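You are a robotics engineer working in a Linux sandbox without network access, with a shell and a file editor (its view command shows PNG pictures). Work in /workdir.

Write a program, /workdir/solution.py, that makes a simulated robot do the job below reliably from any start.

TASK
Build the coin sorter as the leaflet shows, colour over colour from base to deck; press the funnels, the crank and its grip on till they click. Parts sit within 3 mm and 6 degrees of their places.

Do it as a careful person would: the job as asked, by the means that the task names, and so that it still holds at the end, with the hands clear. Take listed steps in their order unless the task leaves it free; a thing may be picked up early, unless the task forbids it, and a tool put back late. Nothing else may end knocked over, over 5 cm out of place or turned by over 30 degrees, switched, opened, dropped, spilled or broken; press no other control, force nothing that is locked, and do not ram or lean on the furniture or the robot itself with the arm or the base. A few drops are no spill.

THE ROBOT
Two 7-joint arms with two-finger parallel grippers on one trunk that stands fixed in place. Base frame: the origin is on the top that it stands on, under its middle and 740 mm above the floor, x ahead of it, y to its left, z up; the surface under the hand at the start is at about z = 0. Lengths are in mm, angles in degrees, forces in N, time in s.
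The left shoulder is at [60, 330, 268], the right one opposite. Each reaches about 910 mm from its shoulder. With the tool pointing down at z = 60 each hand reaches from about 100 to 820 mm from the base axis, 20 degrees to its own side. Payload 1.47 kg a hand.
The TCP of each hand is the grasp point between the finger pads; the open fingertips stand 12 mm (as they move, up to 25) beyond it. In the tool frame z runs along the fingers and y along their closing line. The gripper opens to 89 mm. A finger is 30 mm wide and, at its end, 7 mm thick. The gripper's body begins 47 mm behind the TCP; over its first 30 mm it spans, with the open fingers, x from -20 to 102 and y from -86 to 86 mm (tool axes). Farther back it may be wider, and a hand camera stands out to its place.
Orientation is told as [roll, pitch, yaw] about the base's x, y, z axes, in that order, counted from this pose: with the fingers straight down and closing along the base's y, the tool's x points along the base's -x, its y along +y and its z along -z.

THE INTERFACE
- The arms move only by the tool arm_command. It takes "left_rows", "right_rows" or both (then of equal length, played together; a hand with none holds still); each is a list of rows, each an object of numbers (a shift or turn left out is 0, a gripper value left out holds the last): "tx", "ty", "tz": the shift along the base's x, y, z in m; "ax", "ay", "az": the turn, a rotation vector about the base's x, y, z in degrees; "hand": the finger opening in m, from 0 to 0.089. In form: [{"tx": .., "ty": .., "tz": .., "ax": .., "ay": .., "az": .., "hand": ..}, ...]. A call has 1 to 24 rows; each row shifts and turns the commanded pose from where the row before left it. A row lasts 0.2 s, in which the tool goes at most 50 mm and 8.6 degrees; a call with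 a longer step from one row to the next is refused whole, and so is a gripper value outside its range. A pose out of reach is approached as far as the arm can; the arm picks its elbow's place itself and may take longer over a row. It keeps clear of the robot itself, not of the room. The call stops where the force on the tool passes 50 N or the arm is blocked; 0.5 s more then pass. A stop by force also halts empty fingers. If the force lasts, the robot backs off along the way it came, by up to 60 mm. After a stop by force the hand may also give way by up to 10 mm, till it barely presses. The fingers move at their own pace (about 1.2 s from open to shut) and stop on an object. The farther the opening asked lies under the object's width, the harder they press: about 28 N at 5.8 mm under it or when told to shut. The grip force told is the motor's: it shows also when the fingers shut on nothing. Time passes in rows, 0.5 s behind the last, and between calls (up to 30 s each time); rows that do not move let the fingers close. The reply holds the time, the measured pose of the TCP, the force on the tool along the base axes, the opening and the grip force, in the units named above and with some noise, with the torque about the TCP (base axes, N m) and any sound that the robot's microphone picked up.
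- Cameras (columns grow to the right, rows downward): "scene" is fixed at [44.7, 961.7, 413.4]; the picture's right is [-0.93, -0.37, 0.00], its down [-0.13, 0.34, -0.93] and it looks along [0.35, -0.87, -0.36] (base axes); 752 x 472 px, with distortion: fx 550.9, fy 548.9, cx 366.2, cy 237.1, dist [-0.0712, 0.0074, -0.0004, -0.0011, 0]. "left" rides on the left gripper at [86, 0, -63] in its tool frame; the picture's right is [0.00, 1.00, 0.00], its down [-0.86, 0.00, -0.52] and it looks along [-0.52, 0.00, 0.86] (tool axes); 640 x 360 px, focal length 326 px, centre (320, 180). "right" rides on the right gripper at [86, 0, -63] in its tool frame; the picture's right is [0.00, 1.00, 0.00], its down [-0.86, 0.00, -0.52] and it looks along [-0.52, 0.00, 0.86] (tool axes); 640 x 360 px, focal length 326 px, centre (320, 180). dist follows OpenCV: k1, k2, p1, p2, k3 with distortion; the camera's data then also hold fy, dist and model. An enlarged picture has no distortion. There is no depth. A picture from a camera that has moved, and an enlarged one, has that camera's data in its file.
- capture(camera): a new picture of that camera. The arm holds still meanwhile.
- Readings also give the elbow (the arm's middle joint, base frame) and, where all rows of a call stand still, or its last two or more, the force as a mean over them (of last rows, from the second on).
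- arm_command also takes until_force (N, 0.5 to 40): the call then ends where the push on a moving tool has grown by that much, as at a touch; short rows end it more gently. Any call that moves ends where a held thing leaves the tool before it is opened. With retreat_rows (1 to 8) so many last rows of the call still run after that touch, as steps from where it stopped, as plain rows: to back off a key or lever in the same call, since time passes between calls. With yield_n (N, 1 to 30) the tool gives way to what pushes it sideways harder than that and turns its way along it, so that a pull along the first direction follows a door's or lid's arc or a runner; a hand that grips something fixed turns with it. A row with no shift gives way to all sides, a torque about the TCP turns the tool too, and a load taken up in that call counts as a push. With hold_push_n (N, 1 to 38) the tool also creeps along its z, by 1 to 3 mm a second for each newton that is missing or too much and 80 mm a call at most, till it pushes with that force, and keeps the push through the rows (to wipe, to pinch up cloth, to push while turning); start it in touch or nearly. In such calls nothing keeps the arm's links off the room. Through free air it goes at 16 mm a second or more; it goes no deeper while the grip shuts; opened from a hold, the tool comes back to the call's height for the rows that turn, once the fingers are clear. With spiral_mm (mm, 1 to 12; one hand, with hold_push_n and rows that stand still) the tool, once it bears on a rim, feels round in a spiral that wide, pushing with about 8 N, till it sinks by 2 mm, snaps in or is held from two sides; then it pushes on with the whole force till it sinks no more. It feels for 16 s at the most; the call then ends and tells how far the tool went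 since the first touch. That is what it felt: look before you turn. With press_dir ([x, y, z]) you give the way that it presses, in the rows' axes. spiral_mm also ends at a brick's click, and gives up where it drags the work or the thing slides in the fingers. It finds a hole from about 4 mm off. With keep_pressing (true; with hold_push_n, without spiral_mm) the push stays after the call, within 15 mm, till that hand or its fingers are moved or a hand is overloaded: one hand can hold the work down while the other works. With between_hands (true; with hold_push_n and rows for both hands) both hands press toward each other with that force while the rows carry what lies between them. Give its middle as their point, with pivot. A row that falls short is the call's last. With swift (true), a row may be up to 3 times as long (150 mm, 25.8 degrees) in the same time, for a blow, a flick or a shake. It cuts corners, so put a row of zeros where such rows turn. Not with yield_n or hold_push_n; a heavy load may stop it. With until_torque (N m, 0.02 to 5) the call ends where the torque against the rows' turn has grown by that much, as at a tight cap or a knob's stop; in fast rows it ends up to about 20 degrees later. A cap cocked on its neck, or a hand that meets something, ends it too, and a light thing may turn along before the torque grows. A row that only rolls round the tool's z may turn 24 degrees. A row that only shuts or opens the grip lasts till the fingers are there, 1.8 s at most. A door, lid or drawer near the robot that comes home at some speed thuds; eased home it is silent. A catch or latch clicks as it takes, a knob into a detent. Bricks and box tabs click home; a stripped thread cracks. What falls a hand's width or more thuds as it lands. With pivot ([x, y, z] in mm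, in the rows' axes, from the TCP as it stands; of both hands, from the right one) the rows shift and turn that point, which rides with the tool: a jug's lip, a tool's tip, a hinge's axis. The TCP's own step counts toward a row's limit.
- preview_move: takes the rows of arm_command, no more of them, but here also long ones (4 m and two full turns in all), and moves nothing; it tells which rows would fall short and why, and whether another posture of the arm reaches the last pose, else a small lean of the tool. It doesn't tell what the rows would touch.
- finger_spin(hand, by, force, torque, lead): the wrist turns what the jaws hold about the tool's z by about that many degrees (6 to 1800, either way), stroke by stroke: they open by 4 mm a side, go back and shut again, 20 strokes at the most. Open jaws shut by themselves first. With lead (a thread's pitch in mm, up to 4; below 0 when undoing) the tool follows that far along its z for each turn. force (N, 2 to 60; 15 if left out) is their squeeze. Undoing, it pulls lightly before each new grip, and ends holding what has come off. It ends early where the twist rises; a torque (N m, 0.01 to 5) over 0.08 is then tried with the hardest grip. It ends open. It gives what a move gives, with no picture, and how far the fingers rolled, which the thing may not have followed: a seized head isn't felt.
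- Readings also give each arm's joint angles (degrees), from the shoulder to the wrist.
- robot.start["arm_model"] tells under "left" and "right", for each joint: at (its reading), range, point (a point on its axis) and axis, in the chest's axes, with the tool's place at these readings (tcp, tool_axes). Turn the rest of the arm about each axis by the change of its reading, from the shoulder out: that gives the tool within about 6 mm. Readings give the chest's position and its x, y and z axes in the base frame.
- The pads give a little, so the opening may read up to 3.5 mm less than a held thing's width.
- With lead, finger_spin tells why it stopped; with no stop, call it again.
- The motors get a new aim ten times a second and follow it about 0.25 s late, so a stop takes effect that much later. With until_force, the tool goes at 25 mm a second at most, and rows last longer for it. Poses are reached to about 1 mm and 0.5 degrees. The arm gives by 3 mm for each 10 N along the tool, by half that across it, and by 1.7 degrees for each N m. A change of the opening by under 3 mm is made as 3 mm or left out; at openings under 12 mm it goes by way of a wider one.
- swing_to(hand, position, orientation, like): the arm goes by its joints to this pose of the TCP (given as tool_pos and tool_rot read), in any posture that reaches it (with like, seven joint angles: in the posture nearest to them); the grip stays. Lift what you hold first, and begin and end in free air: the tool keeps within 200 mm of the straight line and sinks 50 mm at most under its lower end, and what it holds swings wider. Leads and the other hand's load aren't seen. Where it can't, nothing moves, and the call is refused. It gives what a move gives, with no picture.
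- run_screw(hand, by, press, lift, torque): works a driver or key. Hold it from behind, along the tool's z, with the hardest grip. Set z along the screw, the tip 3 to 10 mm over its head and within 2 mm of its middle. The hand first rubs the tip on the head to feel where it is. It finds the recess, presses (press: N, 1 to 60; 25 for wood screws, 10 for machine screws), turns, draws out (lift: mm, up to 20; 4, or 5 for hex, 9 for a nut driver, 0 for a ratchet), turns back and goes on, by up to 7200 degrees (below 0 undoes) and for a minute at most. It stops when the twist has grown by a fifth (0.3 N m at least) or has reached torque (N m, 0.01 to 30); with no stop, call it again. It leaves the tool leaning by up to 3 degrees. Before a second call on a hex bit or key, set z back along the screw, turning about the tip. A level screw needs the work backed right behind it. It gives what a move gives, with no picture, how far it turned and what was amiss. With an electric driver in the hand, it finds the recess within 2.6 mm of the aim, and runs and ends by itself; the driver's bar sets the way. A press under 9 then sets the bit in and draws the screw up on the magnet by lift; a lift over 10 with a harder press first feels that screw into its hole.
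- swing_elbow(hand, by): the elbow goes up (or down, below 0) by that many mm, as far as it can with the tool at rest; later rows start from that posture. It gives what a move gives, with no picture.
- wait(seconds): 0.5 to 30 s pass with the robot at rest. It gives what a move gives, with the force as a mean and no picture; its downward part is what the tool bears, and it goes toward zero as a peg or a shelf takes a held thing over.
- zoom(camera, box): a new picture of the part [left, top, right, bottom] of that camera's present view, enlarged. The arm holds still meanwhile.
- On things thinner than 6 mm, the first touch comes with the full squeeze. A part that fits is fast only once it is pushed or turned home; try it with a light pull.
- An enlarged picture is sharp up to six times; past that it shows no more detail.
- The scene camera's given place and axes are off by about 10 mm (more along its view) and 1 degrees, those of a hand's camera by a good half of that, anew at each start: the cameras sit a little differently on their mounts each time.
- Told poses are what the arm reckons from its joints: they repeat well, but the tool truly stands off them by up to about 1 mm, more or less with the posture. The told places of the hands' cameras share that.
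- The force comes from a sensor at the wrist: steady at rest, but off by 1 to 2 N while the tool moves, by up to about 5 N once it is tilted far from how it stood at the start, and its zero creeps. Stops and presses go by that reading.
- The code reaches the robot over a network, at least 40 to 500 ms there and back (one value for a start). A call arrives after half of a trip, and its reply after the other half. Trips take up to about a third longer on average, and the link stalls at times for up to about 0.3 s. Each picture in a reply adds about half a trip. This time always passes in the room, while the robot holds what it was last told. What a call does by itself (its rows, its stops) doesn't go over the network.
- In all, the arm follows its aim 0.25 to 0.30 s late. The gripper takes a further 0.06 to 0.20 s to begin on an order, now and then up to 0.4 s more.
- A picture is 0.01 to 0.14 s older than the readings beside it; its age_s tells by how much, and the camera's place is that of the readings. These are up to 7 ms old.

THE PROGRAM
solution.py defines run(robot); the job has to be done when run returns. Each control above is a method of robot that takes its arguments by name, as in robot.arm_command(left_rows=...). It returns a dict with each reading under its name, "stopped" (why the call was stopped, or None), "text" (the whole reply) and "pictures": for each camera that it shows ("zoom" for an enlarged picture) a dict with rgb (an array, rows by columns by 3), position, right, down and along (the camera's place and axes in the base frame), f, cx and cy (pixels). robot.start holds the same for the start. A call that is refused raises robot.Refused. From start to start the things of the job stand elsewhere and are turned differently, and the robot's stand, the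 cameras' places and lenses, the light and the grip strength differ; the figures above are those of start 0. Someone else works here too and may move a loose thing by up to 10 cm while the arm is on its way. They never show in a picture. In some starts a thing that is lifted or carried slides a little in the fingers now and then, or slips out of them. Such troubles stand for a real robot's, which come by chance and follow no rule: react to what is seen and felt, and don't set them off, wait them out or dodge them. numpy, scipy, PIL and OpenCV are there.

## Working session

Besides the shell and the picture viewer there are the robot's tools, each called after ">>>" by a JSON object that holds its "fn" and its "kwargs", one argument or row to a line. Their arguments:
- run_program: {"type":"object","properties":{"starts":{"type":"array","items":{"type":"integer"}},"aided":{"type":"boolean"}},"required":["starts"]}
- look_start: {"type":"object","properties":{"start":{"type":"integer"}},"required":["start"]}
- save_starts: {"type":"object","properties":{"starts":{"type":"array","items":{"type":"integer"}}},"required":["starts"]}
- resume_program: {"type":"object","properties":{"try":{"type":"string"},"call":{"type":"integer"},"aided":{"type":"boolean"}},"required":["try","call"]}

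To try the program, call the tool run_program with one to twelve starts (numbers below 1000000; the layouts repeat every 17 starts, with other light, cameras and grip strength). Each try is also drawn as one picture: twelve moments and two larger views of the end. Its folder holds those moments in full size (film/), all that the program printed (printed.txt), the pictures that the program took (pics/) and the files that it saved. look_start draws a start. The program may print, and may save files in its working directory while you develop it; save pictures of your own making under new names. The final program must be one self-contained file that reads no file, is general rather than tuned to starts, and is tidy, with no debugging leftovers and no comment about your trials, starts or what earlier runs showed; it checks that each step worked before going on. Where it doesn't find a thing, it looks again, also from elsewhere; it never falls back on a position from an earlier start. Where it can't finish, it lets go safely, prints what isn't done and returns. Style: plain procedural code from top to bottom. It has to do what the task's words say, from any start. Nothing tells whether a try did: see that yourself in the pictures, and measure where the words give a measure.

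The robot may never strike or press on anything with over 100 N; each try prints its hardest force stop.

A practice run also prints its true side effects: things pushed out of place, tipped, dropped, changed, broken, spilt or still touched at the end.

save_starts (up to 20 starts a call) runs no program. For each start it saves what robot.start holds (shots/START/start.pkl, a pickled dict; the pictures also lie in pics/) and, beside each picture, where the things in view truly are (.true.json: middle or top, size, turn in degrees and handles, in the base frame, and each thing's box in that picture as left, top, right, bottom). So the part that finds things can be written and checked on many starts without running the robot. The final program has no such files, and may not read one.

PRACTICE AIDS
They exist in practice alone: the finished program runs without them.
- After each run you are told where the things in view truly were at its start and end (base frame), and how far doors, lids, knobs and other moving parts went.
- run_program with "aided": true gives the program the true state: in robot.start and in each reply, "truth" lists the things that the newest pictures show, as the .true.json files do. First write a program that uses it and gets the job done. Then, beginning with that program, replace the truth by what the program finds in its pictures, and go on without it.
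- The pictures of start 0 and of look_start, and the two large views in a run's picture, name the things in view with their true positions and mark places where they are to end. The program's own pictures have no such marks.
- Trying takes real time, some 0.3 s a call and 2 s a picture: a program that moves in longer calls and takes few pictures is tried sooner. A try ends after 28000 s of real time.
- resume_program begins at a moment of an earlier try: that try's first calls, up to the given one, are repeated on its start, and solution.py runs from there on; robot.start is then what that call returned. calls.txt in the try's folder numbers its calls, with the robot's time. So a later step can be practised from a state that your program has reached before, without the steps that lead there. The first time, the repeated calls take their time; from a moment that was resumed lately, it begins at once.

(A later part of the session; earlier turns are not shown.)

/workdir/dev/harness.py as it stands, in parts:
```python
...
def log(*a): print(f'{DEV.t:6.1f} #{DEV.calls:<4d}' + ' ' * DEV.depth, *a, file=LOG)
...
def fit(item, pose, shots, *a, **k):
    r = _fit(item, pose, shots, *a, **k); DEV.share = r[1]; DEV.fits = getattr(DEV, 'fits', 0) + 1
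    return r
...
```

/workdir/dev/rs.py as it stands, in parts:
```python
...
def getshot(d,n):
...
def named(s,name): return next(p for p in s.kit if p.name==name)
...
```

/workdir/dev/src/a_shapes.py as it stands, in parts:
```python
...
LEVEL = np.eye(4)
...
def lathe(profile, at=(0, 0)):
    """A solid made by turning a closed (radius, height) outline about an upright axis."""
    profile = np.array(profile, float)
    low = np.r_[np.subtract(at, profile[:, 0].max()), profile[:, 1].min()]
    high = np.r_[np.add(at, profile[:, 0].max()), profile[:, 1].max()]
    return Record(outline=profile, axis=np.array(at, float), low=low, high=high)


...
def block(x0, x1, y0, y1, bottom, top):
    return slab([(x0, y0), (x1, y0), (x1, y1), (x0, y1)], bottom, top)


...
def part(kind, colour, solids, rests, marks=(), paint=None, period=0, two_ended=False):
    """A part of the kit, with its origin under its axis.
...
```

```bash
cd /workdir/runs; sed -n '/do_step crank/,$p' 016_start2/log.txt | cut -c1-190; grep -B2 -A6 "set_aside" 016_start2/log.txt | cut -c1-190
```

```text
1248.4 #681  > do_step crank
1248.4 #681   plan_transfer crank = plan left c38 tool <[435.3 328.9  37.8] z[   0    0 -100] a-51.8> q[  3. -13.  -3. 142.  -1.  50. -51.]  
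1254.8 #685   follow crank shot109 = True q0.71 <[436.9 325.5   6.6] z[  0   0 100] a128.6> 
1262.3 #688   follow crank shot110 = True q0.74 <[436.1 327.    4.2] z[  0   0 100] a128.8> 
1280.6 #696   carry left = <[342.4 145.9 158.3] z[  0   0 100] a-82.0> [ 36. -25.  -3. 142.  -1.  63. 132.] 
1283.2 #699   measure_load shot111 d [ 0.1 -0.2 -2.2] [ 0.5 -0.9  0.4] share 0.70 fits 1 w 22.0
1283.2 #699   measure_anchor star wheel = True 0.72 <[343.5 145.7 114.3] z[  0   0 100] a-81.8> 
1288.9 #702       | arm_command stopped in row 8 (left hand): touch 
1290.4 #703      bear 6: at [344.5 143.1 192.9] aim [344.  143.  192.9] F [0.1 0.2 0.3] w 22.0
1292.9 #705      bear 12: at [344.5 142.8 192.9] aim [344.  143.1 191. ] F [0.7 0.9 4. ] w 22.0
1295.4 #707      bear 18: at [344.9 142.8 193.4] aim [344.1 143.2 188.2] F [-1.9  0.1  7.9] w 22.0
1298.0 #709      bear 24: at [345.3 142.5 193.4] aim [343.9 143.3 185.3] F [-2.6  1.7 13.3] w 22.0
1300.6 #711      bear 27: at [346.  141.7 193.2] aim [343.5 143.5 182.3] F [-3.6  2.7 20.1] w 22.0
1303.2 #713      bear 27: at [345.3 142.1 192.9] aim [342.9 144.  179.9] F [-3.8  2.5 23.3] w 22.0
1305.7 #715      bear 27: at [345.3 142.1 192.9] aim [342.3 144.4 178.7] F [-3.8  2.4 24.9] w 22.0
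1308.3 #717      bear 27: at [345.5 141.9 192.9] aim [341.6 144.9 178. ] F [-4.3  2.6 26.7] w 22.0
1312.0 #720   push_home <[344.  143.  184.9] z[   0    2 -100] a98.3> = False <[345.3 142.1 192.9] z[   0    2 -100] a98.1> 
1315.3 #723   measure_load shot112 d [ 1.7 -0.5 -1.5] [ 0.3  0.9 -0.9] share 0.75 fits 1 w 22.0
1315.3 #723   measure_anchor star wheel = True 0.69 <[343.6 145.  114.2] z[  0   0 100] a-81.8> 
1322.7 #727      bear 6: at [344.9 140.6 183.6] aim [345. 141. 182.] F [ 0.  -0.2  2.7] w 22.0
1325.3 #729      bear 12: at [345.1 140.4 183.4] aim [345.  141.  180.9] F [-0.2  0.   4.6] w 22.0
1327.8 #731      bear 18: at [345.5 140.3 183.3] aim [345.  141.  178.4] F [-1.9 -0.5 10.3] w 22.0
1330.4 #733      bear 24: at [345.4 140.1 183.2] aim [344.7 140.9 175.7] F [-2.2  1.  14.1] w 22.0
1331.6 #734       | arm_command heard: snap 
1334.2 #736   push_home <[345. 141. 183.] z[   1    0 -100] a97.4> = True <[345.2 140.2 181.9] z[   1    0 -100] a97.6>snap 
1340.2 #741   measure_anchor star wheel = True 0.68 <[343.4 144.9 114. ] z[  0   0 100] a-82.1> 
1340.2 #741   sits_right crank (shot113) = True q0.74 off [ 0.5  0.3 -0.8] (1.06,0.21) 
1340.2 #741  > do_step grip
1340.2 #741   plan_transfer grip = plan left c96 tool <[476.3 286.9  40.1] z[ 12 -49 -87] a103.6> q[-14.  -6.  -4. 138.  37.  56.  63.]  
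1348.3 #745   follow grip shot114 = True q0.99 <[481.3 261.3  19.2] z[-23  97   0] a-76.3> 
1356.1 #748   follow grip shot115 = True q0.88 <[481.9 260.8  18.9] z[-23  97   0] a103.1> 
1374.4 #756   carry left = <[349.5 101.3 169.9] z[  0   0 100] a82.9> [  -6.  -20.    8.  151.   65.   77. -129.] 
1377.0 #759   measure_load shot116 d [-0.3 -0.5  0.1] [-0.  -0.9 -0.4] share 0.94 fits 1 w 20.8
1377.0 #759   measure_anchor crank = True 0.83 <[344.2 145.8 158. ] z[  0   0 100] a-81.3> 
1383.2 #762       | arm_command stopped in row 9 (left hand): touch 
1384.6 #763      bear 6: at [353.7 124.4 198.9] aim [353.1 123.9 198.9] F [0.  0.  1.2] w 20.8
1387.2 #765      bear 12: at [353.5 124.4 198.7] aim [353.1 123.6 197.9] F [-0.2  0.   2.9] w 20.8
1389.7 #767      bear 18: at [353.6 123.6 198.5] aim [353.  122.9 196. ] F [-0.1  0.3  6.7] w 20.8
1392.3 #769      bear 24: at [354.2 123.  198.2] aim [352.8 122.2 193.6] F [-2.   1.7 12. ] w 20.8
1393.5 #770       | arm_command heard: snap 
1396.1 #772   push_home <[353.1 123.9 197.6] z[-11 -87 -49] a-97.8> = True <[353.9 122.6 197.8] z[-11 -87 -49] a-97.9>snap 
1402.2 #777   measure_anchor crank = True 0.72 <[344.7 144.8 157.9] z[  0   0 100] a-80.9> 
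1402.2 #777   sits_right grip (shot117) = True q0.88 off [-0.9  0.4  1.4] (1.73,0.01) 
1405.5 #778  end; cpu 204 wall 1214
```

```bash
cd /workdir/runs; grep -B5 -A1 "!! the right hand" 016_start5/log.txt | cut -c1-250 | head -40; grep "find crank\|find grip\|inspect" 016_start5/log.txt 016_start2/log.txt| cut -c1-150; cd ../dev; python rs.py 16:5 105; cp /tmp/v.png /tmp/v1.png; python rs.py 16:2 109 110 111 112 113 116 117
```

```text
 480.1 #303       bear 38: at [421.3  18.8 116.1] aim [416.9  14.1  96.2] F [-5.1 -4.9 34.1] w 32.9
 481.9 #305       bear 38: at [420.4  18.3 116. ] aim [416.   13.3  94.9] F [-4.4 -5.  35.5] w 32.9
 483.9 #307       bear 38: at [420.1  17.8 115.8] aim [415.3  12.5  94. ] F [-4.8 -4.5 37. ] w 32.9
 486.8 #310    push_home <[419.2  16.4 115.2] z[   0    0 -100] a46.1> = True <[419.9  18.2 116.3] z[   0    0 -100] a46.2> 
 487.5 #311       | arm_command stopped in row 1 (right hand): the held thing left the tool 
 487.5 #311   press green funnel !! the right hand was stopped on its way
 487.5 #311  do_step green funnel !! the right hand was stopped on its way
 487.5 #311  > withdraw right
--
 666.0 #444       bear 38: at [418.6  18.3 115.8] aim [415.6  14.   96.6] F [-6.3 -5.4 33.7] w 32.6
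 667.9 #446       bear 38: at [418.2  17.9 115.6] aim [414.5  13.1  95.1] F [-5.8 -4.7 36. ] w 32.9
 669.8 #448       bear 38: at [417.9  17.8 115.6] aim [413.5  12.3  94.4] F [-5.2 -3.9 35.3] w 32.9
 672.7 #451    push_home <[418.7  16.4 115.1] z[   0    0 -100] a76.1> = True <[417.1  16.8 116. ] z[   0    0 -100] a75.9> 
 673.6 #452       | arm_command stopped in row 2 (right hand): the held thing left the tool 
 673.6 #452   press green funnel !! the right hand was stopped on its way
 673.6 #452  do_step green funnel !! the right hand was stopped on its way
 673.6 #452  > withdraw right
--
 836.3 #571  > do_step pillar
 836.3 #571   plan_transfer pillar = plan right c40 tool <[ 407.2 -271.1  107. ] z[   0    0 -100] a75.9> q[  1. -21.   8. 144.   3.  57. -69.]  
 843.4 #575   follow pillar shot79 = True q0.88 <[ 407.1 -270.9    8.4] z[  0   0 100] a-104.1> 
 847.0 #578   follow pillar shot80 = True q0.87 <[ 407.3 -270.7    8.1] z[  0   0 100] a-104.1> 
 856.3 #584      | arm_command stopped in row 6 (right hand): the held thing left the tool 
 856.3 #584  do_step pillar !! the right hand was stopped on its way
 856.3 #584  > withdraw right
016_start5/log.txt: 104.8 #61   find crank 1-8 (0.71,<[413.1 269.6   8.7] z[  0   0 100] a-95.0>) [37s]
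016_start5/log.txt: 104.8 #61   find grip 1-8 (0.73,<[506.7 244.6  18.1] z[42 91  0] a155.4>) [14s]
016_start5/log.txt: 143.3 #67   inspect pillar = True shot20 q0.85 <[ 405.6 -337.2    8.1] z[  0   0 100] a-1.7> 
016_start5/log.txt: 153.3 #73   inspect pillar = True shot22 q0.83 <[ 408.9 -205.1    8.2] z[  0   0 100] a2.6> 
016_start5/log.txt: 161.6 #79   inspect pillar = True shot24 q0.81 <[ 410.3 -139.1    8.4] z[  0   0 100] a3.6> 
016_start5/log.txt: 171.1 #85   inspect pillar = True shot26 q0.85 <[ 407.2 -271.2    8. ] z[  0   0 100] a0.9> 
016_start5/log.txt: 181.5 #92   inspect grip = True shot28 q0.74 <[506.7 244.4  18.2] z[43 90  0] a-115.5> 
016_start5/log.txt: 882.1 #600   inspect pillar = True shot84 q0.72 <[ 241.5 -230.8   16.4] z[ 96 -29   0] a-16.9> 
016_start2/log.txt: 129.2 #64   find crank 1-8 (0.58,<[437.1 326.5  10.3] z[  0   0 100] a128.2>) [37s]
016_start2/log.txt: 129.2 #64   find grip 1-8 (0.59,<[483.4 261.5  17.9] z[-22  98   0] a-167.5>) [19s]
016_start2/log.txt: 171.6 #71   inspect green funnel = True shot20 q0.65 <[ 463.8 -232.2    0. ] z[  0   0 100] a5.4> 
016_start2/log.txt: 187.4 #77   inspect red tube = True shot22 q0.84 <[463.9 -60.    0.1] z[  0   0 100] a8.4> 
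016_start2/log.txt: 199.3 #83   inspect blue tube = True shot24 q0.79 <[ 335.1 -234.4    7.6] z[  0   0 100] a5.3> 
016_start2/log.txt: 210.7 #89   inspect pillar = True shot26 q0.86 <[406.8 -36.4   8.8] z[  0   0 100] a-5.0> 
016_start2/log.txt: 221.6 #95   inspect pillar = True shot28 q0.78 <[ 407.7 -168.4    8.7] z[  0   0 100] a0.8> 
016_start2/log.txt: 232.6 #101  inspect pillar = True shot30 q0.72 <[ 407.6 -102.1    8.6] z[  0   0 100] a-4.1> 
016_start2/log.txt: 242.9 #107  inspect pillar = True shot32 q0.78 <[ 407.1 -234.5    8.2] z[  0   0 100] a-5.6> 
016_start2/log.txt: 260.5 #114  inspect grip = True shot34 q0.71 <[482.9 259.7  18.9] z[-24  97   0] a-76.4> 
```

View /tmp/v.png

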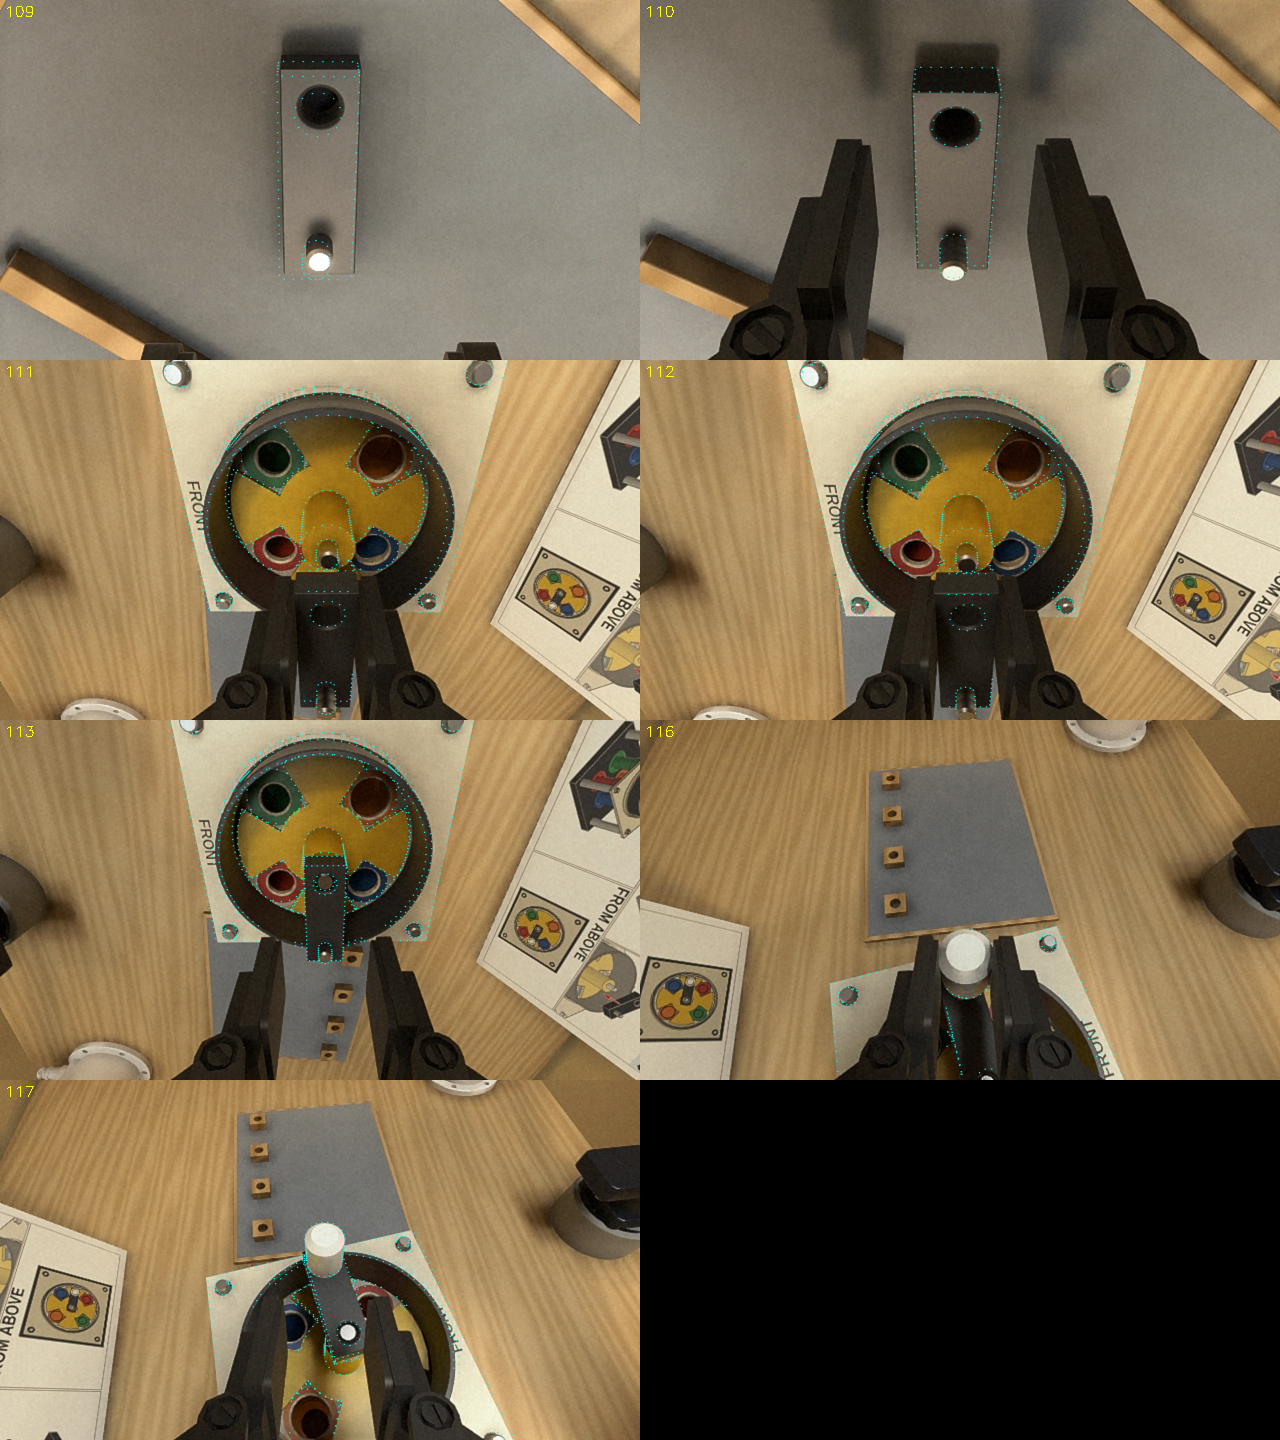

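View /tmp/v1.png

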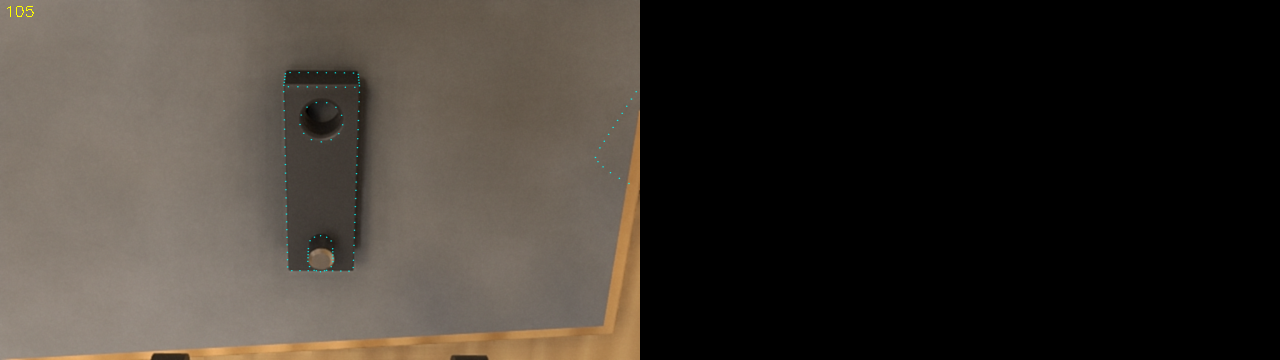

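```bash
cd /workdir/runs; awk '/do_step green funnel/ && !f {f=1} f' 016_start5/log.txt | head -46 | cut -c1-180; grep -n "do_step" 016_start5/log.txt | cut -c1-90 | head -30
```

```text
 399.5 #238  > do_step green funnel
 399.5 #238   plan_transfer green funnel = plan right c41 tool <[ 345.1 -132.5   45.4] z[   0    0 -100] a23.4> q[  3. -22.  31. 147.  14.  52.   0.]  [2s]
 405.5 #242   follow green funnel shot47 = True q0.84 <[ 346.4 -132.4    9. ] z[  0   0 100] a-156.6> 
 411.5 #245   follow green funnel shot48 = True q0.76 <[ 346.7 -132.4    8.5] z[  0   0 100] a-156.6> 
 423.5 #252   carry right = <[418.4  14.8  64.9] z[  0   0 100] a-133.9> [  8.  11.  38. 116.  -8.  56.   4.] 
 427.6 #255   measure_load shot49 d [-0.4 -0.3  0.2] [-0.1  0.2 -0. ] share 0.75 fits 1 w 42.9
 427.6 #255   measure_anchor base = True 0.84 <[381.1  35.5  -0.2] z[  0   0 100] a106.1> 
 432.3 #258       | arm_command stopped in row 8 (right hand): touch 
 433.4 #259      bear 6: at [419.7  15.5 101.7] aim [419.2  15.4 101.6] F [0.  0.1 0.6] w 42.9
 435.3 #261      bear 12: at [419.5  15.7 101.6] aim [419.2  15.5  99.8] F [ 0.  -0.4  3.9] w 42.9
 437.2 #263      bear 18: at [420.   16.3 101.4] aim [419.2  15.4  97. ] F [-1.8 -1.4  8.1] w 42.9
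 439.1 #265      bear 24: at [420.   16.4 101.4] aim [418.9  15.2  94. ] F [-2.  -1.7 12.9] w 42.9
 441.0 #267      bear 27: at [420.6  17.1 101.5] aim [418.7  15.   91.1] F [-2.9 -2.8 18.3] w 42.9
 442.9 #269      bear 27: at [421.3  17.8 101.4] aim [418.2  14.5  88.1] F [-3.1 -2.8 23. ] w 42.9
 444.8 #271      bear 27: at [421.4  18.  101.3] aim [417.6  14.   86.8] F [-2.6 -3.  25.5] w 42.9
 446.6 #273      bear 27: at [421.5  17.9 101.3] aim [417.2  13.5  86.3] F [-3.  -2.4 25.3] w 42.9
 449.4 #276   push_home <[419.2  15.4 101. ] z[   0    0 -100] a45.8> = True <[421.7  17.7 101.6] z[  -1    0 -100] a45.8> 
 454.0 #281   measure_anchor base = True 0.84 <[380.9  35.7  -0.3] z[  0   0 100] a106.1> 
 454.0 #281   sits_right green funnel (shot50) = True q0.80 off [ 0.7 -1.2  1.2] (1.80,0.00) 
 454.0 #281   > press green funnel
 458.6 #285    follow green funnel shot51 = True q0.75 <[419.2  16.4  67.2] z[  0   0 100] a106.1> 
 464.4 #288        | arm_command stopped in row 5 (right hand): touch 
 465.5 #289       bear 6: at [419.5  16.5 115.7] aim [419.2  16.4 115.7] F [ 0.  -0.2  0.1] w 33.7
 467.4 #291       bear 12: at [420.   17.  115.7] aim [419.2  16.4 113.7] F [-0.4 -0.8  3.6] w 33.7
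 469.3 #293       bear 18: at [420.3  17.8 115.8] aim [419.1  16.3 110.8] F [-1.2 -1.8  8.8] w 33.7
 471.2 #295       bear 24: at [420.4  17.9 115.7] aim [418.9  16.  107.9] F [-1.9 -2.1 13.8] w 34.0
 473.1 #297       bear 30: at [420.9  18.4 115.7] aim [418.6  15.7 104.9] F [-3.  -2.4 18.6] w 34.8
 475.7 #299       bear 36: at [420.9  18.9 115.3] aim [418.2  15.4 101.9] F [-4.8 -3.6 25.1] w 36.6
 478.2 #301       bear 38: at [420.9  18.6 116.1] aim [417.6  14.9  99. ] F [-4.4 -4.6 29.3] w 31.8
 480.1 #303       bear 38: at [421.3  18.8 116.1] aim [416.9  14.1  96.2] F [-5.1 -4.9 34.1] w 32.9
 481.9 #305       bear 38: at [420.4  18.3 116. ] aim [416.   13.3  94.9] F [-4.4 -5.  35.5] w 32.9
 483.9 #307       bear 38: at [420.1  17.8 115.8] aim [415.3  12.5  94. ] F [-4.8 -4.5 37. ] w 32.9
 486.8 #310    push_home <[419.2  16.4 115.2] z[   0    0 -100] a46.1> = True <[419.9  18.2 116.3] z[   0    0 -100] a46.2> 
 487.5 #311       | arm_command stopped in row 1 (right hand): the held thing left the tool 
 487.5 #311   press green funnel !! the right hand was stopped on its way
 487.5 #311  do_step green funnel !! the right hand was stopped on its way
 487.5 #311  > withdraw right
 491.8 #315  > do_step red funnel
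 491.8 #315   plan_transfer red funnel = plan right c65 tool <[ 237.8 -349.6   46.9] z[-26  -1 -97] a3.2> q[ -4. -37.   1. 159.  -1.  73.  -6.]  [4s]
 500.8 #319   follow red funnel shot52 = True q0.83 <[ 235.5 -350.1    8.9] z[  0   0 100] a-176.8> 
 506.8 #322   follow red funnel shot53 = True q0.79 <[ 235.6 -349.9    8.2] z[  0   0 100] a-176.8> 
 519.6 #329   carry right = <[401.4  72.8  64.7] z[  0   0 100] a136.1> [ 27.  15.  18. 109.  13.  58.  81.] 
 522.9 #332   measure_load shot54 d [-0.5 -0.2  0.2] [-0.  -0.3  0. ] share 0.88 fits 1 w 44.0
 522.9 #332   measure_anchor base = True 0.72 <[381.3  34.8  -0.1] z[  0   0 100] a106.2> 
 527.6 #335       | arm_command stopped in row 8 (right hand): touch 
 528.7 #336      bear 6: at [405.   69.  103.6] aim [404.8  68.8 103.6] F [0.  0.1 0.9] w 44.0
29: 181.5 #92   > do_step green tube
45: 246.0 #132  > do_step red tube
62: 305.0 #172  > do_step blue tube
78: 354.1 #209  > do_step orange tube
90: 399.5 #238  > do_step green funnel
125: 487.5 #311  do_step green funnel !! the right hand was stopped on its way
127: 491.8 #315  > do_step red funnel
144: 544.0 #352  > do_step blue funnel
160: 590.4 #387  > do_step orange funnel
176: 639.7 #422  > do_step green funnel
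193: 673.6 #452  do_step green funnel !! the right hand was stopped on its way
195: 678.1 #456  > do_step green funnel
213: 711.9 #488  > do_step pillar
224: 755.0 #517  > do_step pillar
234: 795.1 #543  > do_step pillar
246: 836.3 #571  > do_step pillar
251: 856.3 #584  do_step pillar !! the right hand was stopped on its way
258: 882.1 #600  > do_step pillar
271: 930.7 #631  > do_step deck
309: 996.0 #674  > do_step hopper ring
320:1039.8 #704  > do_step star wheel
331:1081.6 #734  > do_step crank
342:    do_step(job, step)
347:  File "solution.py", line 1791, in do_step
```

```bash
cd /workdir/dev; grep -h "follow crank" ../runs/01[456]*/log.txt | cut -c1-110; cat > t12.py <<'P'
from rs import *
import re
data=[]
for d in sorted(glob.glob('/workdir/runs/01[456]*')):
    L=[int(m) for m in re.findall(r'follow crank shot(\d+) = True',open(d+'/log.txt').read())]
    for a,b in zip(L,L[1:]):
        if b==a+1:
            S=[getshot(d,a),getshot(d,b)]; data.append((S,named(S[1],'crank').pose))
def model(x0,x1,w,h,px,pr,pt,hr,c):
    pin = lathe([(0, h), (pr, h), (pr, pt-c), (pr-c, pt), (0, pt)], at=(px, 0))
    return part('crank','dark',[block(x0,x1,-w,w,0,h),pin],[LEVEL],[(0,0,h,hr),(0,0,0,hr)],period=360)
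def ev(v,pr=False):
    it=model(*v); out=[]
    for S,p in data:
        p2,sh=fit(it,p,S,[3,3,3,.05,.05,3],widths=(10,7,5,3,2,1.5)); out.append(sh)
        if pr: print(round(sh,2),p2[:3,3],[fit(it,p2,[s],[3,3,3,.05,.05,3])[0][:3,3]-p2[:3,3] for s in S])
    return np.mean(out)
v=np.array([-11,54,11,12,44,4,22,6.4,.8]); best=ev(v,True); print(best)
for st in (.5,.3,.3,.15):
  for k in range(9):
    for sg in (1,-1):
        w=v.copy(); w[k]+=sg*st; e=ev(w)
        if e>best: best,v=e,w; break
print(v,best); ev(v,True)
P
OMP_NUM_THREADS=1 python t12.py
```

```text
1319.3 #821    follow crank (shot95) = True 0.79 <[390.2 303.8  10.4] z[  0   0 100] a-6.5> 
1325.8 #824    follow crank (shot95,shot96) = True 0.72 <[390.  303.7   9.6] z[  0   0 100] a-6.4> 
 989.4 #573   follow crank shot88 = True q0.76 <[390.2 304.2  10.4] z[  0   0 100] a-6.2> 
 996.3 #576   follow crank shot89 = True q0.70 <[388.8 304.3   7.8] z[  0   0 100] a-6.1> 
1065.6 #602   follow crank shot94 = True q0.78 <[387.  305.6  10.4] z[  0   0 100] a-5.9> 
1072.5 #605   follow crank shot95 = True q0.69 <[386.4 305.3   8.8] z[  0   0 100] a-5.7> 
 972.9 #598   follow crank shot93 = True q0.73 <[341.5 292.1   8.5] z[  0   0 100] a-27.8> 
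 979.5 #601   follow crank shot94 = True q0.71 <[340.9 292.6   7.8] z[  0   0 100] a-27.7> 
1017.8 #669   follow crank shot106 = True q0.77 <[397.6 309.1   6.9] z[  0   0 100] a178.9> 
1024.1 #672   follow crank shot107 = True q0.79 <[398.5 308.5   8.6] z[  0   0 100] a178.6> 
1029.7 #617   follow crank shot96 = True q0.85 <[429.9 379.6   9.1] z[  0   0 100] a-60.6> 
1036.6 #620   follow crank shot97 = True q0.81 <[430.4 379.2   7.8] z[  0   0 100] a-60.7> 
1254.8 #685   follow crank shot109 = True q0.71 <[436.9 325.5   6.6] z[  0   0 100] a128.6> 
1262.3 #688   follow crank shot110 = True q0.74 <[436.1 327.    4.2] z[  0   0 100] a128.8> 
1089.2 #738   follow crank shot105 = False q0.93 <[413.  269.7  20.3] z[   1   -4 -100] a-94.8> 
0.69 [389.74 304.3    8.93] [array([ 0.41, -0.05,  1.49]), array([-0.83,  0.03, -0.94])]
0.64 [386.69 305.28   9.2 ] [array([0.29, 0.36, 1.22]), array([-0.79,  0.  , -0.9 ])]
0.7 [341.51 292.18   8.52] [array([-0.02, -0.12,  0.15]), array([-0.57,  0.37, -0.66])]
0.73 [397.9  308.63   7.73] [array([-0.44,  0.4 , -1.11]), array([ 0.61, -0.11,  0.81])]
0.8 [430.17 379.37   8.21] [array([-0.18,  0.11,  0.52]), array([ 0.22, -0.2 , -0.37])]
0.76 [437.31 325.4    7.35] [array([-0.37,  0.24, -1.06]), array([ 0.21, -0.21,  0.45])]
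0.7204188868810703
[-11.    54.8   11.    12.5   44.     4.    22.35   6.4    0.8 ] 0.7867351273162436
0.81 [388.91 304.38   7.49] [array([ 0.01,  0.11, -0.06]), array([-0.04, -0.04, -0.05])]
0.74 [385.76 305.31   7.61] [array([ 0.01,  0.55, -0.14]), array([ 0.06, -0.01,  0.09])]
0.8 [340.75 292.62   7.24] [array([-0.08, -0.05, -0.14]), array([-0.2 ,  0.18, -0.29])]
0.76 [397.79 308.64   7.2 ] [array([0.1 , 0.44, 0.16]), array([ 0.1 , -0.08,  0.14])]
0.84 [430.37 379.06   7.25] [array([-0.22,  0.16,  0.3 ]), array([ 0.12, -0.06, -0.14])]
0.76 [437.37 325.34   7.24] [array([-0.59,  0.49, -2.01]), array([ 0.02, -0.02,  0.1 ])]
```

```bash
cd /workdir/runs; sed -n '176,212p' 016_start5/log.txt | cut -c1-150; sed -n '29,44p' 016_start5/log.txt | cut -c1-170;  sed -n '251,270p' 016_start5/log.txt | cut -c1-170
```

```text
 639.7 #422  > do_step green funnel
 639.7 #422   > press green funnel
 645.0 #426    follow green funnel shot64 = True q0.83 <[418.7  16.4  65.8] z[  0   0 100] a106.1> 
 650.7 #429        | arm_command stopped in row 5 (right hand): touch 
 651.8 #430       bear 6: at [418.5  16.5 115.8] aim [418.7  16.4 115.8] F [-0.1  0.   0. ] w 33.7
 653.7 #432       bear 12: at [418.8  16.9 115.8] aim [418.7  16.4 113.8] F [-0.7 -0.6  3.6] w 34.0
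 655.6 #434       bear 18: at [419.3  17.1 115.8] aim [418.6  16.3 110.9] F [-1.6 -1.5  8.9] w 34.0
 657.5 #436       bear 24: at [419.4  17.7 115.8] aim [418.3  16.1 107.9] F [-2.6 -2.5 14.1] w 34.4
 659.4 #438       bear 30: at [419.5  18.2 115.8] aim [417.9  15.7 105. ] F [-3.9 -2.8 19.4] w 34.8
 662.1 #440       bear 36: at [419.   18.5 115.9] aim [417.4  15.3 102. ] F [-5.1 -3.5 25. ] w 31.8
 664.0 #442       bear 38: at [419.1  18.5 115.8] aim [416.7  14.8  99.2] F [-6.6 -4.8 30.4] w 32.6
 666.0 #444       bear 38: at [418.6  18.3 115.8] aim [415.6  14.   96.6] F [-6.3 -5.4 33.7] w 32.6
 667.9 #446       bear 38: at [418.2  17.9 115.6] aim [414.5  13.1  95.1] F [-5.8 -4.7 36. ] w 32.9
 669.8 #448       bear 38: at [417.9  17.8 115.6] aim [413.5  12.3  94.4] F [-5.2 -3.9 35.3] w 32.9
 672.7 #451    push_home <[418.7  16.4 115.1] z[   0    0 -100] a76.1> = True <[417.1  16.8 116. ] z[   0    0 -100] a75.9> 
 673.6 #452       | arm_command stopped in row 2 (right hand): the held thing left the tool 
 673.6 #452   press green funnel !! the right hand was stopped on its way
 673.6 #452  do_step green funnel !! the right hand was stopped on its way
 673.6 #452  > withdraw right
 678.1 #456  > do_step green funnel
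 678.1 #456   > press green funnel
 682.7 #460    follow green funnel shot65 = True q0.81 <[418.1  15.8  65.7] z[  0   0 100] a106.1> 
 689.0 #464       bear 6: at [418.4  16.3 115.7] aim [418.1  15.8 114.1] F [ 0.1 -0.1  2.7] w 34.0
 690.9 #466       bear 12: at [418.4  16.5 115.7] aim [418.1  15.8 113. ] F [-0.2 -0.7  5.7] w 34.0
 692.8 #468       bear 18: at [418.8  16.7 115.7] aim [418.1  15.7 110.9] F [-1.5 -1.1  9.4] w 34.0
 694.7 #470       bear 24: at [419.   17.1 115.5] aim [417.8  15.5 107.9] F [-2.3 -2.  14.5] w 34.4
 696.6 #472       bear 30: at [419.4  17.1 115.4] aim [417.4  15.2 105. ] F [-3.8 -2.9 20.1] w 34.8
 699.0 #474       bear 36: at [420.4  16.9 115.6] aim [416.9  14.8 102.1] F [-2.8 -3.8 24.3] w 31.4
 700.9 #476       bear 38: at [420.2  17.1 115.5] aim [416.5  14.3  99.1] F [-3.1 -4.5 27.6] w 31.8
 702.8 #478       bear 38: at [420.1  17.1 115.4] aim [416.1  13.7  96.2] F [-3.9 -4.8 32.6] w 32.6
 704.7 #480       bear 38: at [420.2  17.  115.3] aim [415.4  12.8  94.4] F [-4.8 -4.4 35.8] w 32.9
 706.6 #482       bear 38: at [419.9  16.7 115.3] aim [414.6  12.1  93.6] F [-4.  -3.6 35.1] w 32.9
 709.6 #485        | arm_command stopped in row 2 (right hand): the held thing left the tool 
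 709.6 #485    push_home <[418.1  15.8 115.1] z[   0    0 -100] a76.1> = True <[419.2  16.4 115.7] z[   0    0 -100] a76.1> 
 710.8 #486   press green funnel = right  
 711.9 #488   measure_anchor base = True 0.78 <[380.8  35.5  -0.2] z[  0   0 100] a106.1> 
 711.9 #488   sits_right green funnel (shot66) = True q0.81 off [ 1.3 -0.1  1.1] (1.70,0.01) 
 181.5 #92   > do_step green tube
 181.5 #92    plan_transfer green tube = plan left c142 tool <[ 477.9 -104.6   30.6] z[ 26   1 -97] a-177.3> q[  43.   19.   11.  106.  -22.   48. -111.]  
 195.0 #96    follow green tube shot29 = True q0.68 <[ 527.1 -102.    11.2] z[-100   -5    0] a-177.2> 
 201.2 #99    follow green tube shot30 = True q0.60 <[ 526.8 -101.9   11.9] z[-100   -4    0] a2.7> 
 213.7 #107   carry left = <[418.1  14.5   9. ] z[  0   0 100] a61.1> [   3.   23.    9.  117.   65.   87. -142.] 
 219.1 #110   measure_load shot31 d [ 1.7  0.1 -1.6] [0.  0.4 0.3] share 0.43 fits 10 w 24.4
 219.1 #110   measure_anchor base = True 0.70 <[380.6  36.    0.2] z[  0   0 100] a106.4> 
 224.3 #113       | arm_command stopped in row 10 (left hand): touch 
 225.4 #114      bear 6: at [426.4  29.8  58. ] aim [426.1  30.1  58. ] F [-0.1 -0.2  0.4] w 24.4
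 227.3 #116      bear 12: at [426.5  29.8  58. ] aim [425.9  29.8  57. ] F [-0.2  0.3  2.3] w 24.4
 229.2 #118      bear 14: at [426.5  29.9  57.9] aim [425.7  29.5  55.2] F [-0.1  1.6  7.3] w 24.4
 231.9 #121   push_home <[426.1  30.1  56.4] z[-47 -84 -27] a-117.8> = True <[426.6  29.9  58. ] z[-47 -84 -27] a-118.3> 
 237.6 #126   measure_anchor base = True 0.66 <[380.8  35.3   0. ] z[  0   0 100] a106.3> 
 237.6 #126   sits_right green tube (shot32) = False q0.56 off [-4.2  4.2 -2.8] (6.59,0.00) 
 246.0 #132   measure_anchor base = True 0.81 <[380.2  35.3   0.1] z[  0   0 100] a106.3> 
 246.0 #132   sits_right green tube (shot33,shot34) = True q0.53 off [-0.3 -0.3  1. ] (1.09,0.00) 
 856.3 #584  do_step pillar !! the right hand was stopped on its way
 856.3 #584  > withdraw right
 861.0 #588  > locate pillar
 870.1 #594   check_loose_parts  = None ['pillar'] 
 870.1 #594   find pillar 81-82 (0.60,<[ 240.1 -227.2    8.6] z[ 96 -29   0] a73.2>) [2s]
 882.1 #600   inspect pillar = True shot84 q0.72 <[ 241.5 -230.8   16.4] z[ 96 -29   0] a-16.9> 
 882.1 #600  locate pillar = True  [5s]
 882.1 #600  > do_step pillar
 882.1 #600   plan_transfer pillar = plan right c117 tool <[ 325.2 -256.2   39. ] z[-48  15 -87] a-16.9> q[-97. -25.  93. 124.  28.  89.  -3.]  [2s]
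 889.9 #604   follow pillar shot85 = True q0.78 <[ 242.3 -230.9   17.3] z[ 96 -29   0] a-16.9> 
 896.4 #607   follow pillar shot86 = True q0.88 <[ 242.5 -230.6   17. ] z[ 96 -29   0] a-16.8> 
 909.3 #614   carry right = <[331.3 -55.4   8.6] z[  0   0 100] a-58.8> [  13.   -4.   -2.  136.   55.   83. -135.] 
 914.7 #617   measure_load shot87 d [ 0.4  0.1 -0.3] [-0.1 -0.  -0.5] share 0.80 fits 1 w 18.1
 914.7 #617   measure_anchor base = True 0.83 <[381.   35.5   0. ] z[  0   0 100] a106.3> 
 919.7 #620       | arm_command stopped in row 10 (right hand): touch 
 920.8 #621      bear 6: at [343.4 -73.9  97.6] aim [343.2 -74.3  97.7] F [-0.3 -0.2  0.7] w 18.1
 922.7 #623      bear 12: at [343.5 -74.   97.6] aim [343.  -74.   96.6] F [-0.6 -0.7  3.3] w 18.1
 925.4 #626   push_home <[343.2 -74.3  96. ] z[-45  74 -50] a120.2> = True <[343.2 -73.5  97.5] z[-45  74 -50] a120.4> 
 930.7 #631   measure_anchor base = True 0.91 <[381.1  36.   -0.1] z[  0   0 100] a106.2> 
 930.7 #631   sits_right pillar (shot88) = True q0.79 off [ 0.7  0.4 -0.5] (0.97,0.00) 
```

```bash
cd /workdir/runs; for f in 01[56]*/log.txt; do awk '/bear/ {last=$0} /push_home.*snap/ {n=split(last,a,"F"); printf "%s|", a[2]} END {print ""}' $f | sed 's/ w [0-9.]*//g' | cut -c1-220; done
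```

```text
 [-1.4 -2.1 15.2]| [-1.4 -1.4 16.5]| [-0.7 -1.5  6.7]| [-0.7 -3.1 15.7]| [-3.4  2.9 18.9]|
 [-1.4 -3.  14. ]| [-1.3 -2.4 14.4]| [-0.9 -2.1 17.6]| [ 1.3 -3.1 16.8]| [-1.   2.7 13.4]|
 [-0.9 -2.7 14.5]| [-0.6 -2.4 17. ]| [-0.1 -2.7 15.6]| [-1.  -2.2 16.4]| [-3.3  2.8 20. ]|
 [-2.7  1.7 15.5]| [-1.8  2.4 15.1]| [-1.7 -1.8 11.5]| [-1.2 -2.4 15.3]| [-3.4  2.3 18.3]|


 [-1.2 -2.5 15.4]| [-2.4 -2.3 16.6]| [-0.5 -2.9 14.8]| [-1.5 -3.4 15.2]| [-2.2  1.  14.1]| [-2.   1.7 12. ]|
 [-0.3 -1.9  8.1]| [-1.9 -2.1 13.4]| [-0.8 -2.6 15.7]| [ 0.6 -2.5 12.7]|
 [-1.1 -1.8 15.6]| [-1.4 -2.2 13.6]| [-1.6 -1.4 13. ]|
```

```bash
cd /workdir/dev; python rs.py 16:5 29 30 31 33 34 49 -r; ls ../runs/016_start5 | grep -v shot; grep -n "follow.*tube" ../runs/01[56]*/log.txt | grep -v "z\[ *-\?[0-9] *-\?[0-9] 100" | cut -c1-150
```

```text
calls.txt
film
film.png
log.txt
pics
printed.txt
solution.py
../runs/015_start4/log.txt:79: 314.1 #184    follow orange tube shot37 = True q0.88 <[ 455.8 -145.1   15. ] z[100  -8   0] a-4.9> 
../runs/015_start4/log.txt:80: 320.2 #187    follow orange tube shot38 = True q0.83 <[ 455.9 -145.    15.5] z[100  -9   0] a-4.9> 
../runs/015_start6/log.txt:58: 301.5 #158   follow blue tube shot33 = True q0.90 <[459.3 -61.2  13.5] z[100   4   0] a2.3> 
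../runs/015_start6/log.txt:59: 308.1 #161   follow blue tube shot34 = True q0.83 <[459.4 -61.3  14.1] z[100   4   0] a2.3> 
../runs/016_start4/log.txt:84: 347.6 #209    follow orange tube shot43 = True q0.88 <[ 455.8 -144.8   15.1] z[100  -7   0] a-4.1> 
../runs/016_start4/log.txt:85: 353.5 #212    follow orange tube shot44 = True q0.85 <[ 456.  -144.5   15.4] z[100  -7   0] a-4.2> 
../runs/016_start5/log.txt:31: 195.0 #96    follow green tube shot29 = True q0.68 <[ 527.1 -102.    11.2] z[-100   -5    0] a-177.2> 
../runs/016_start5/log.txt:32: 201.2 #99    follow green tube shot30 = True q0.60 <[ 526.8 -101.9   11.9] z[-100   -4    0] a2.7> 
```

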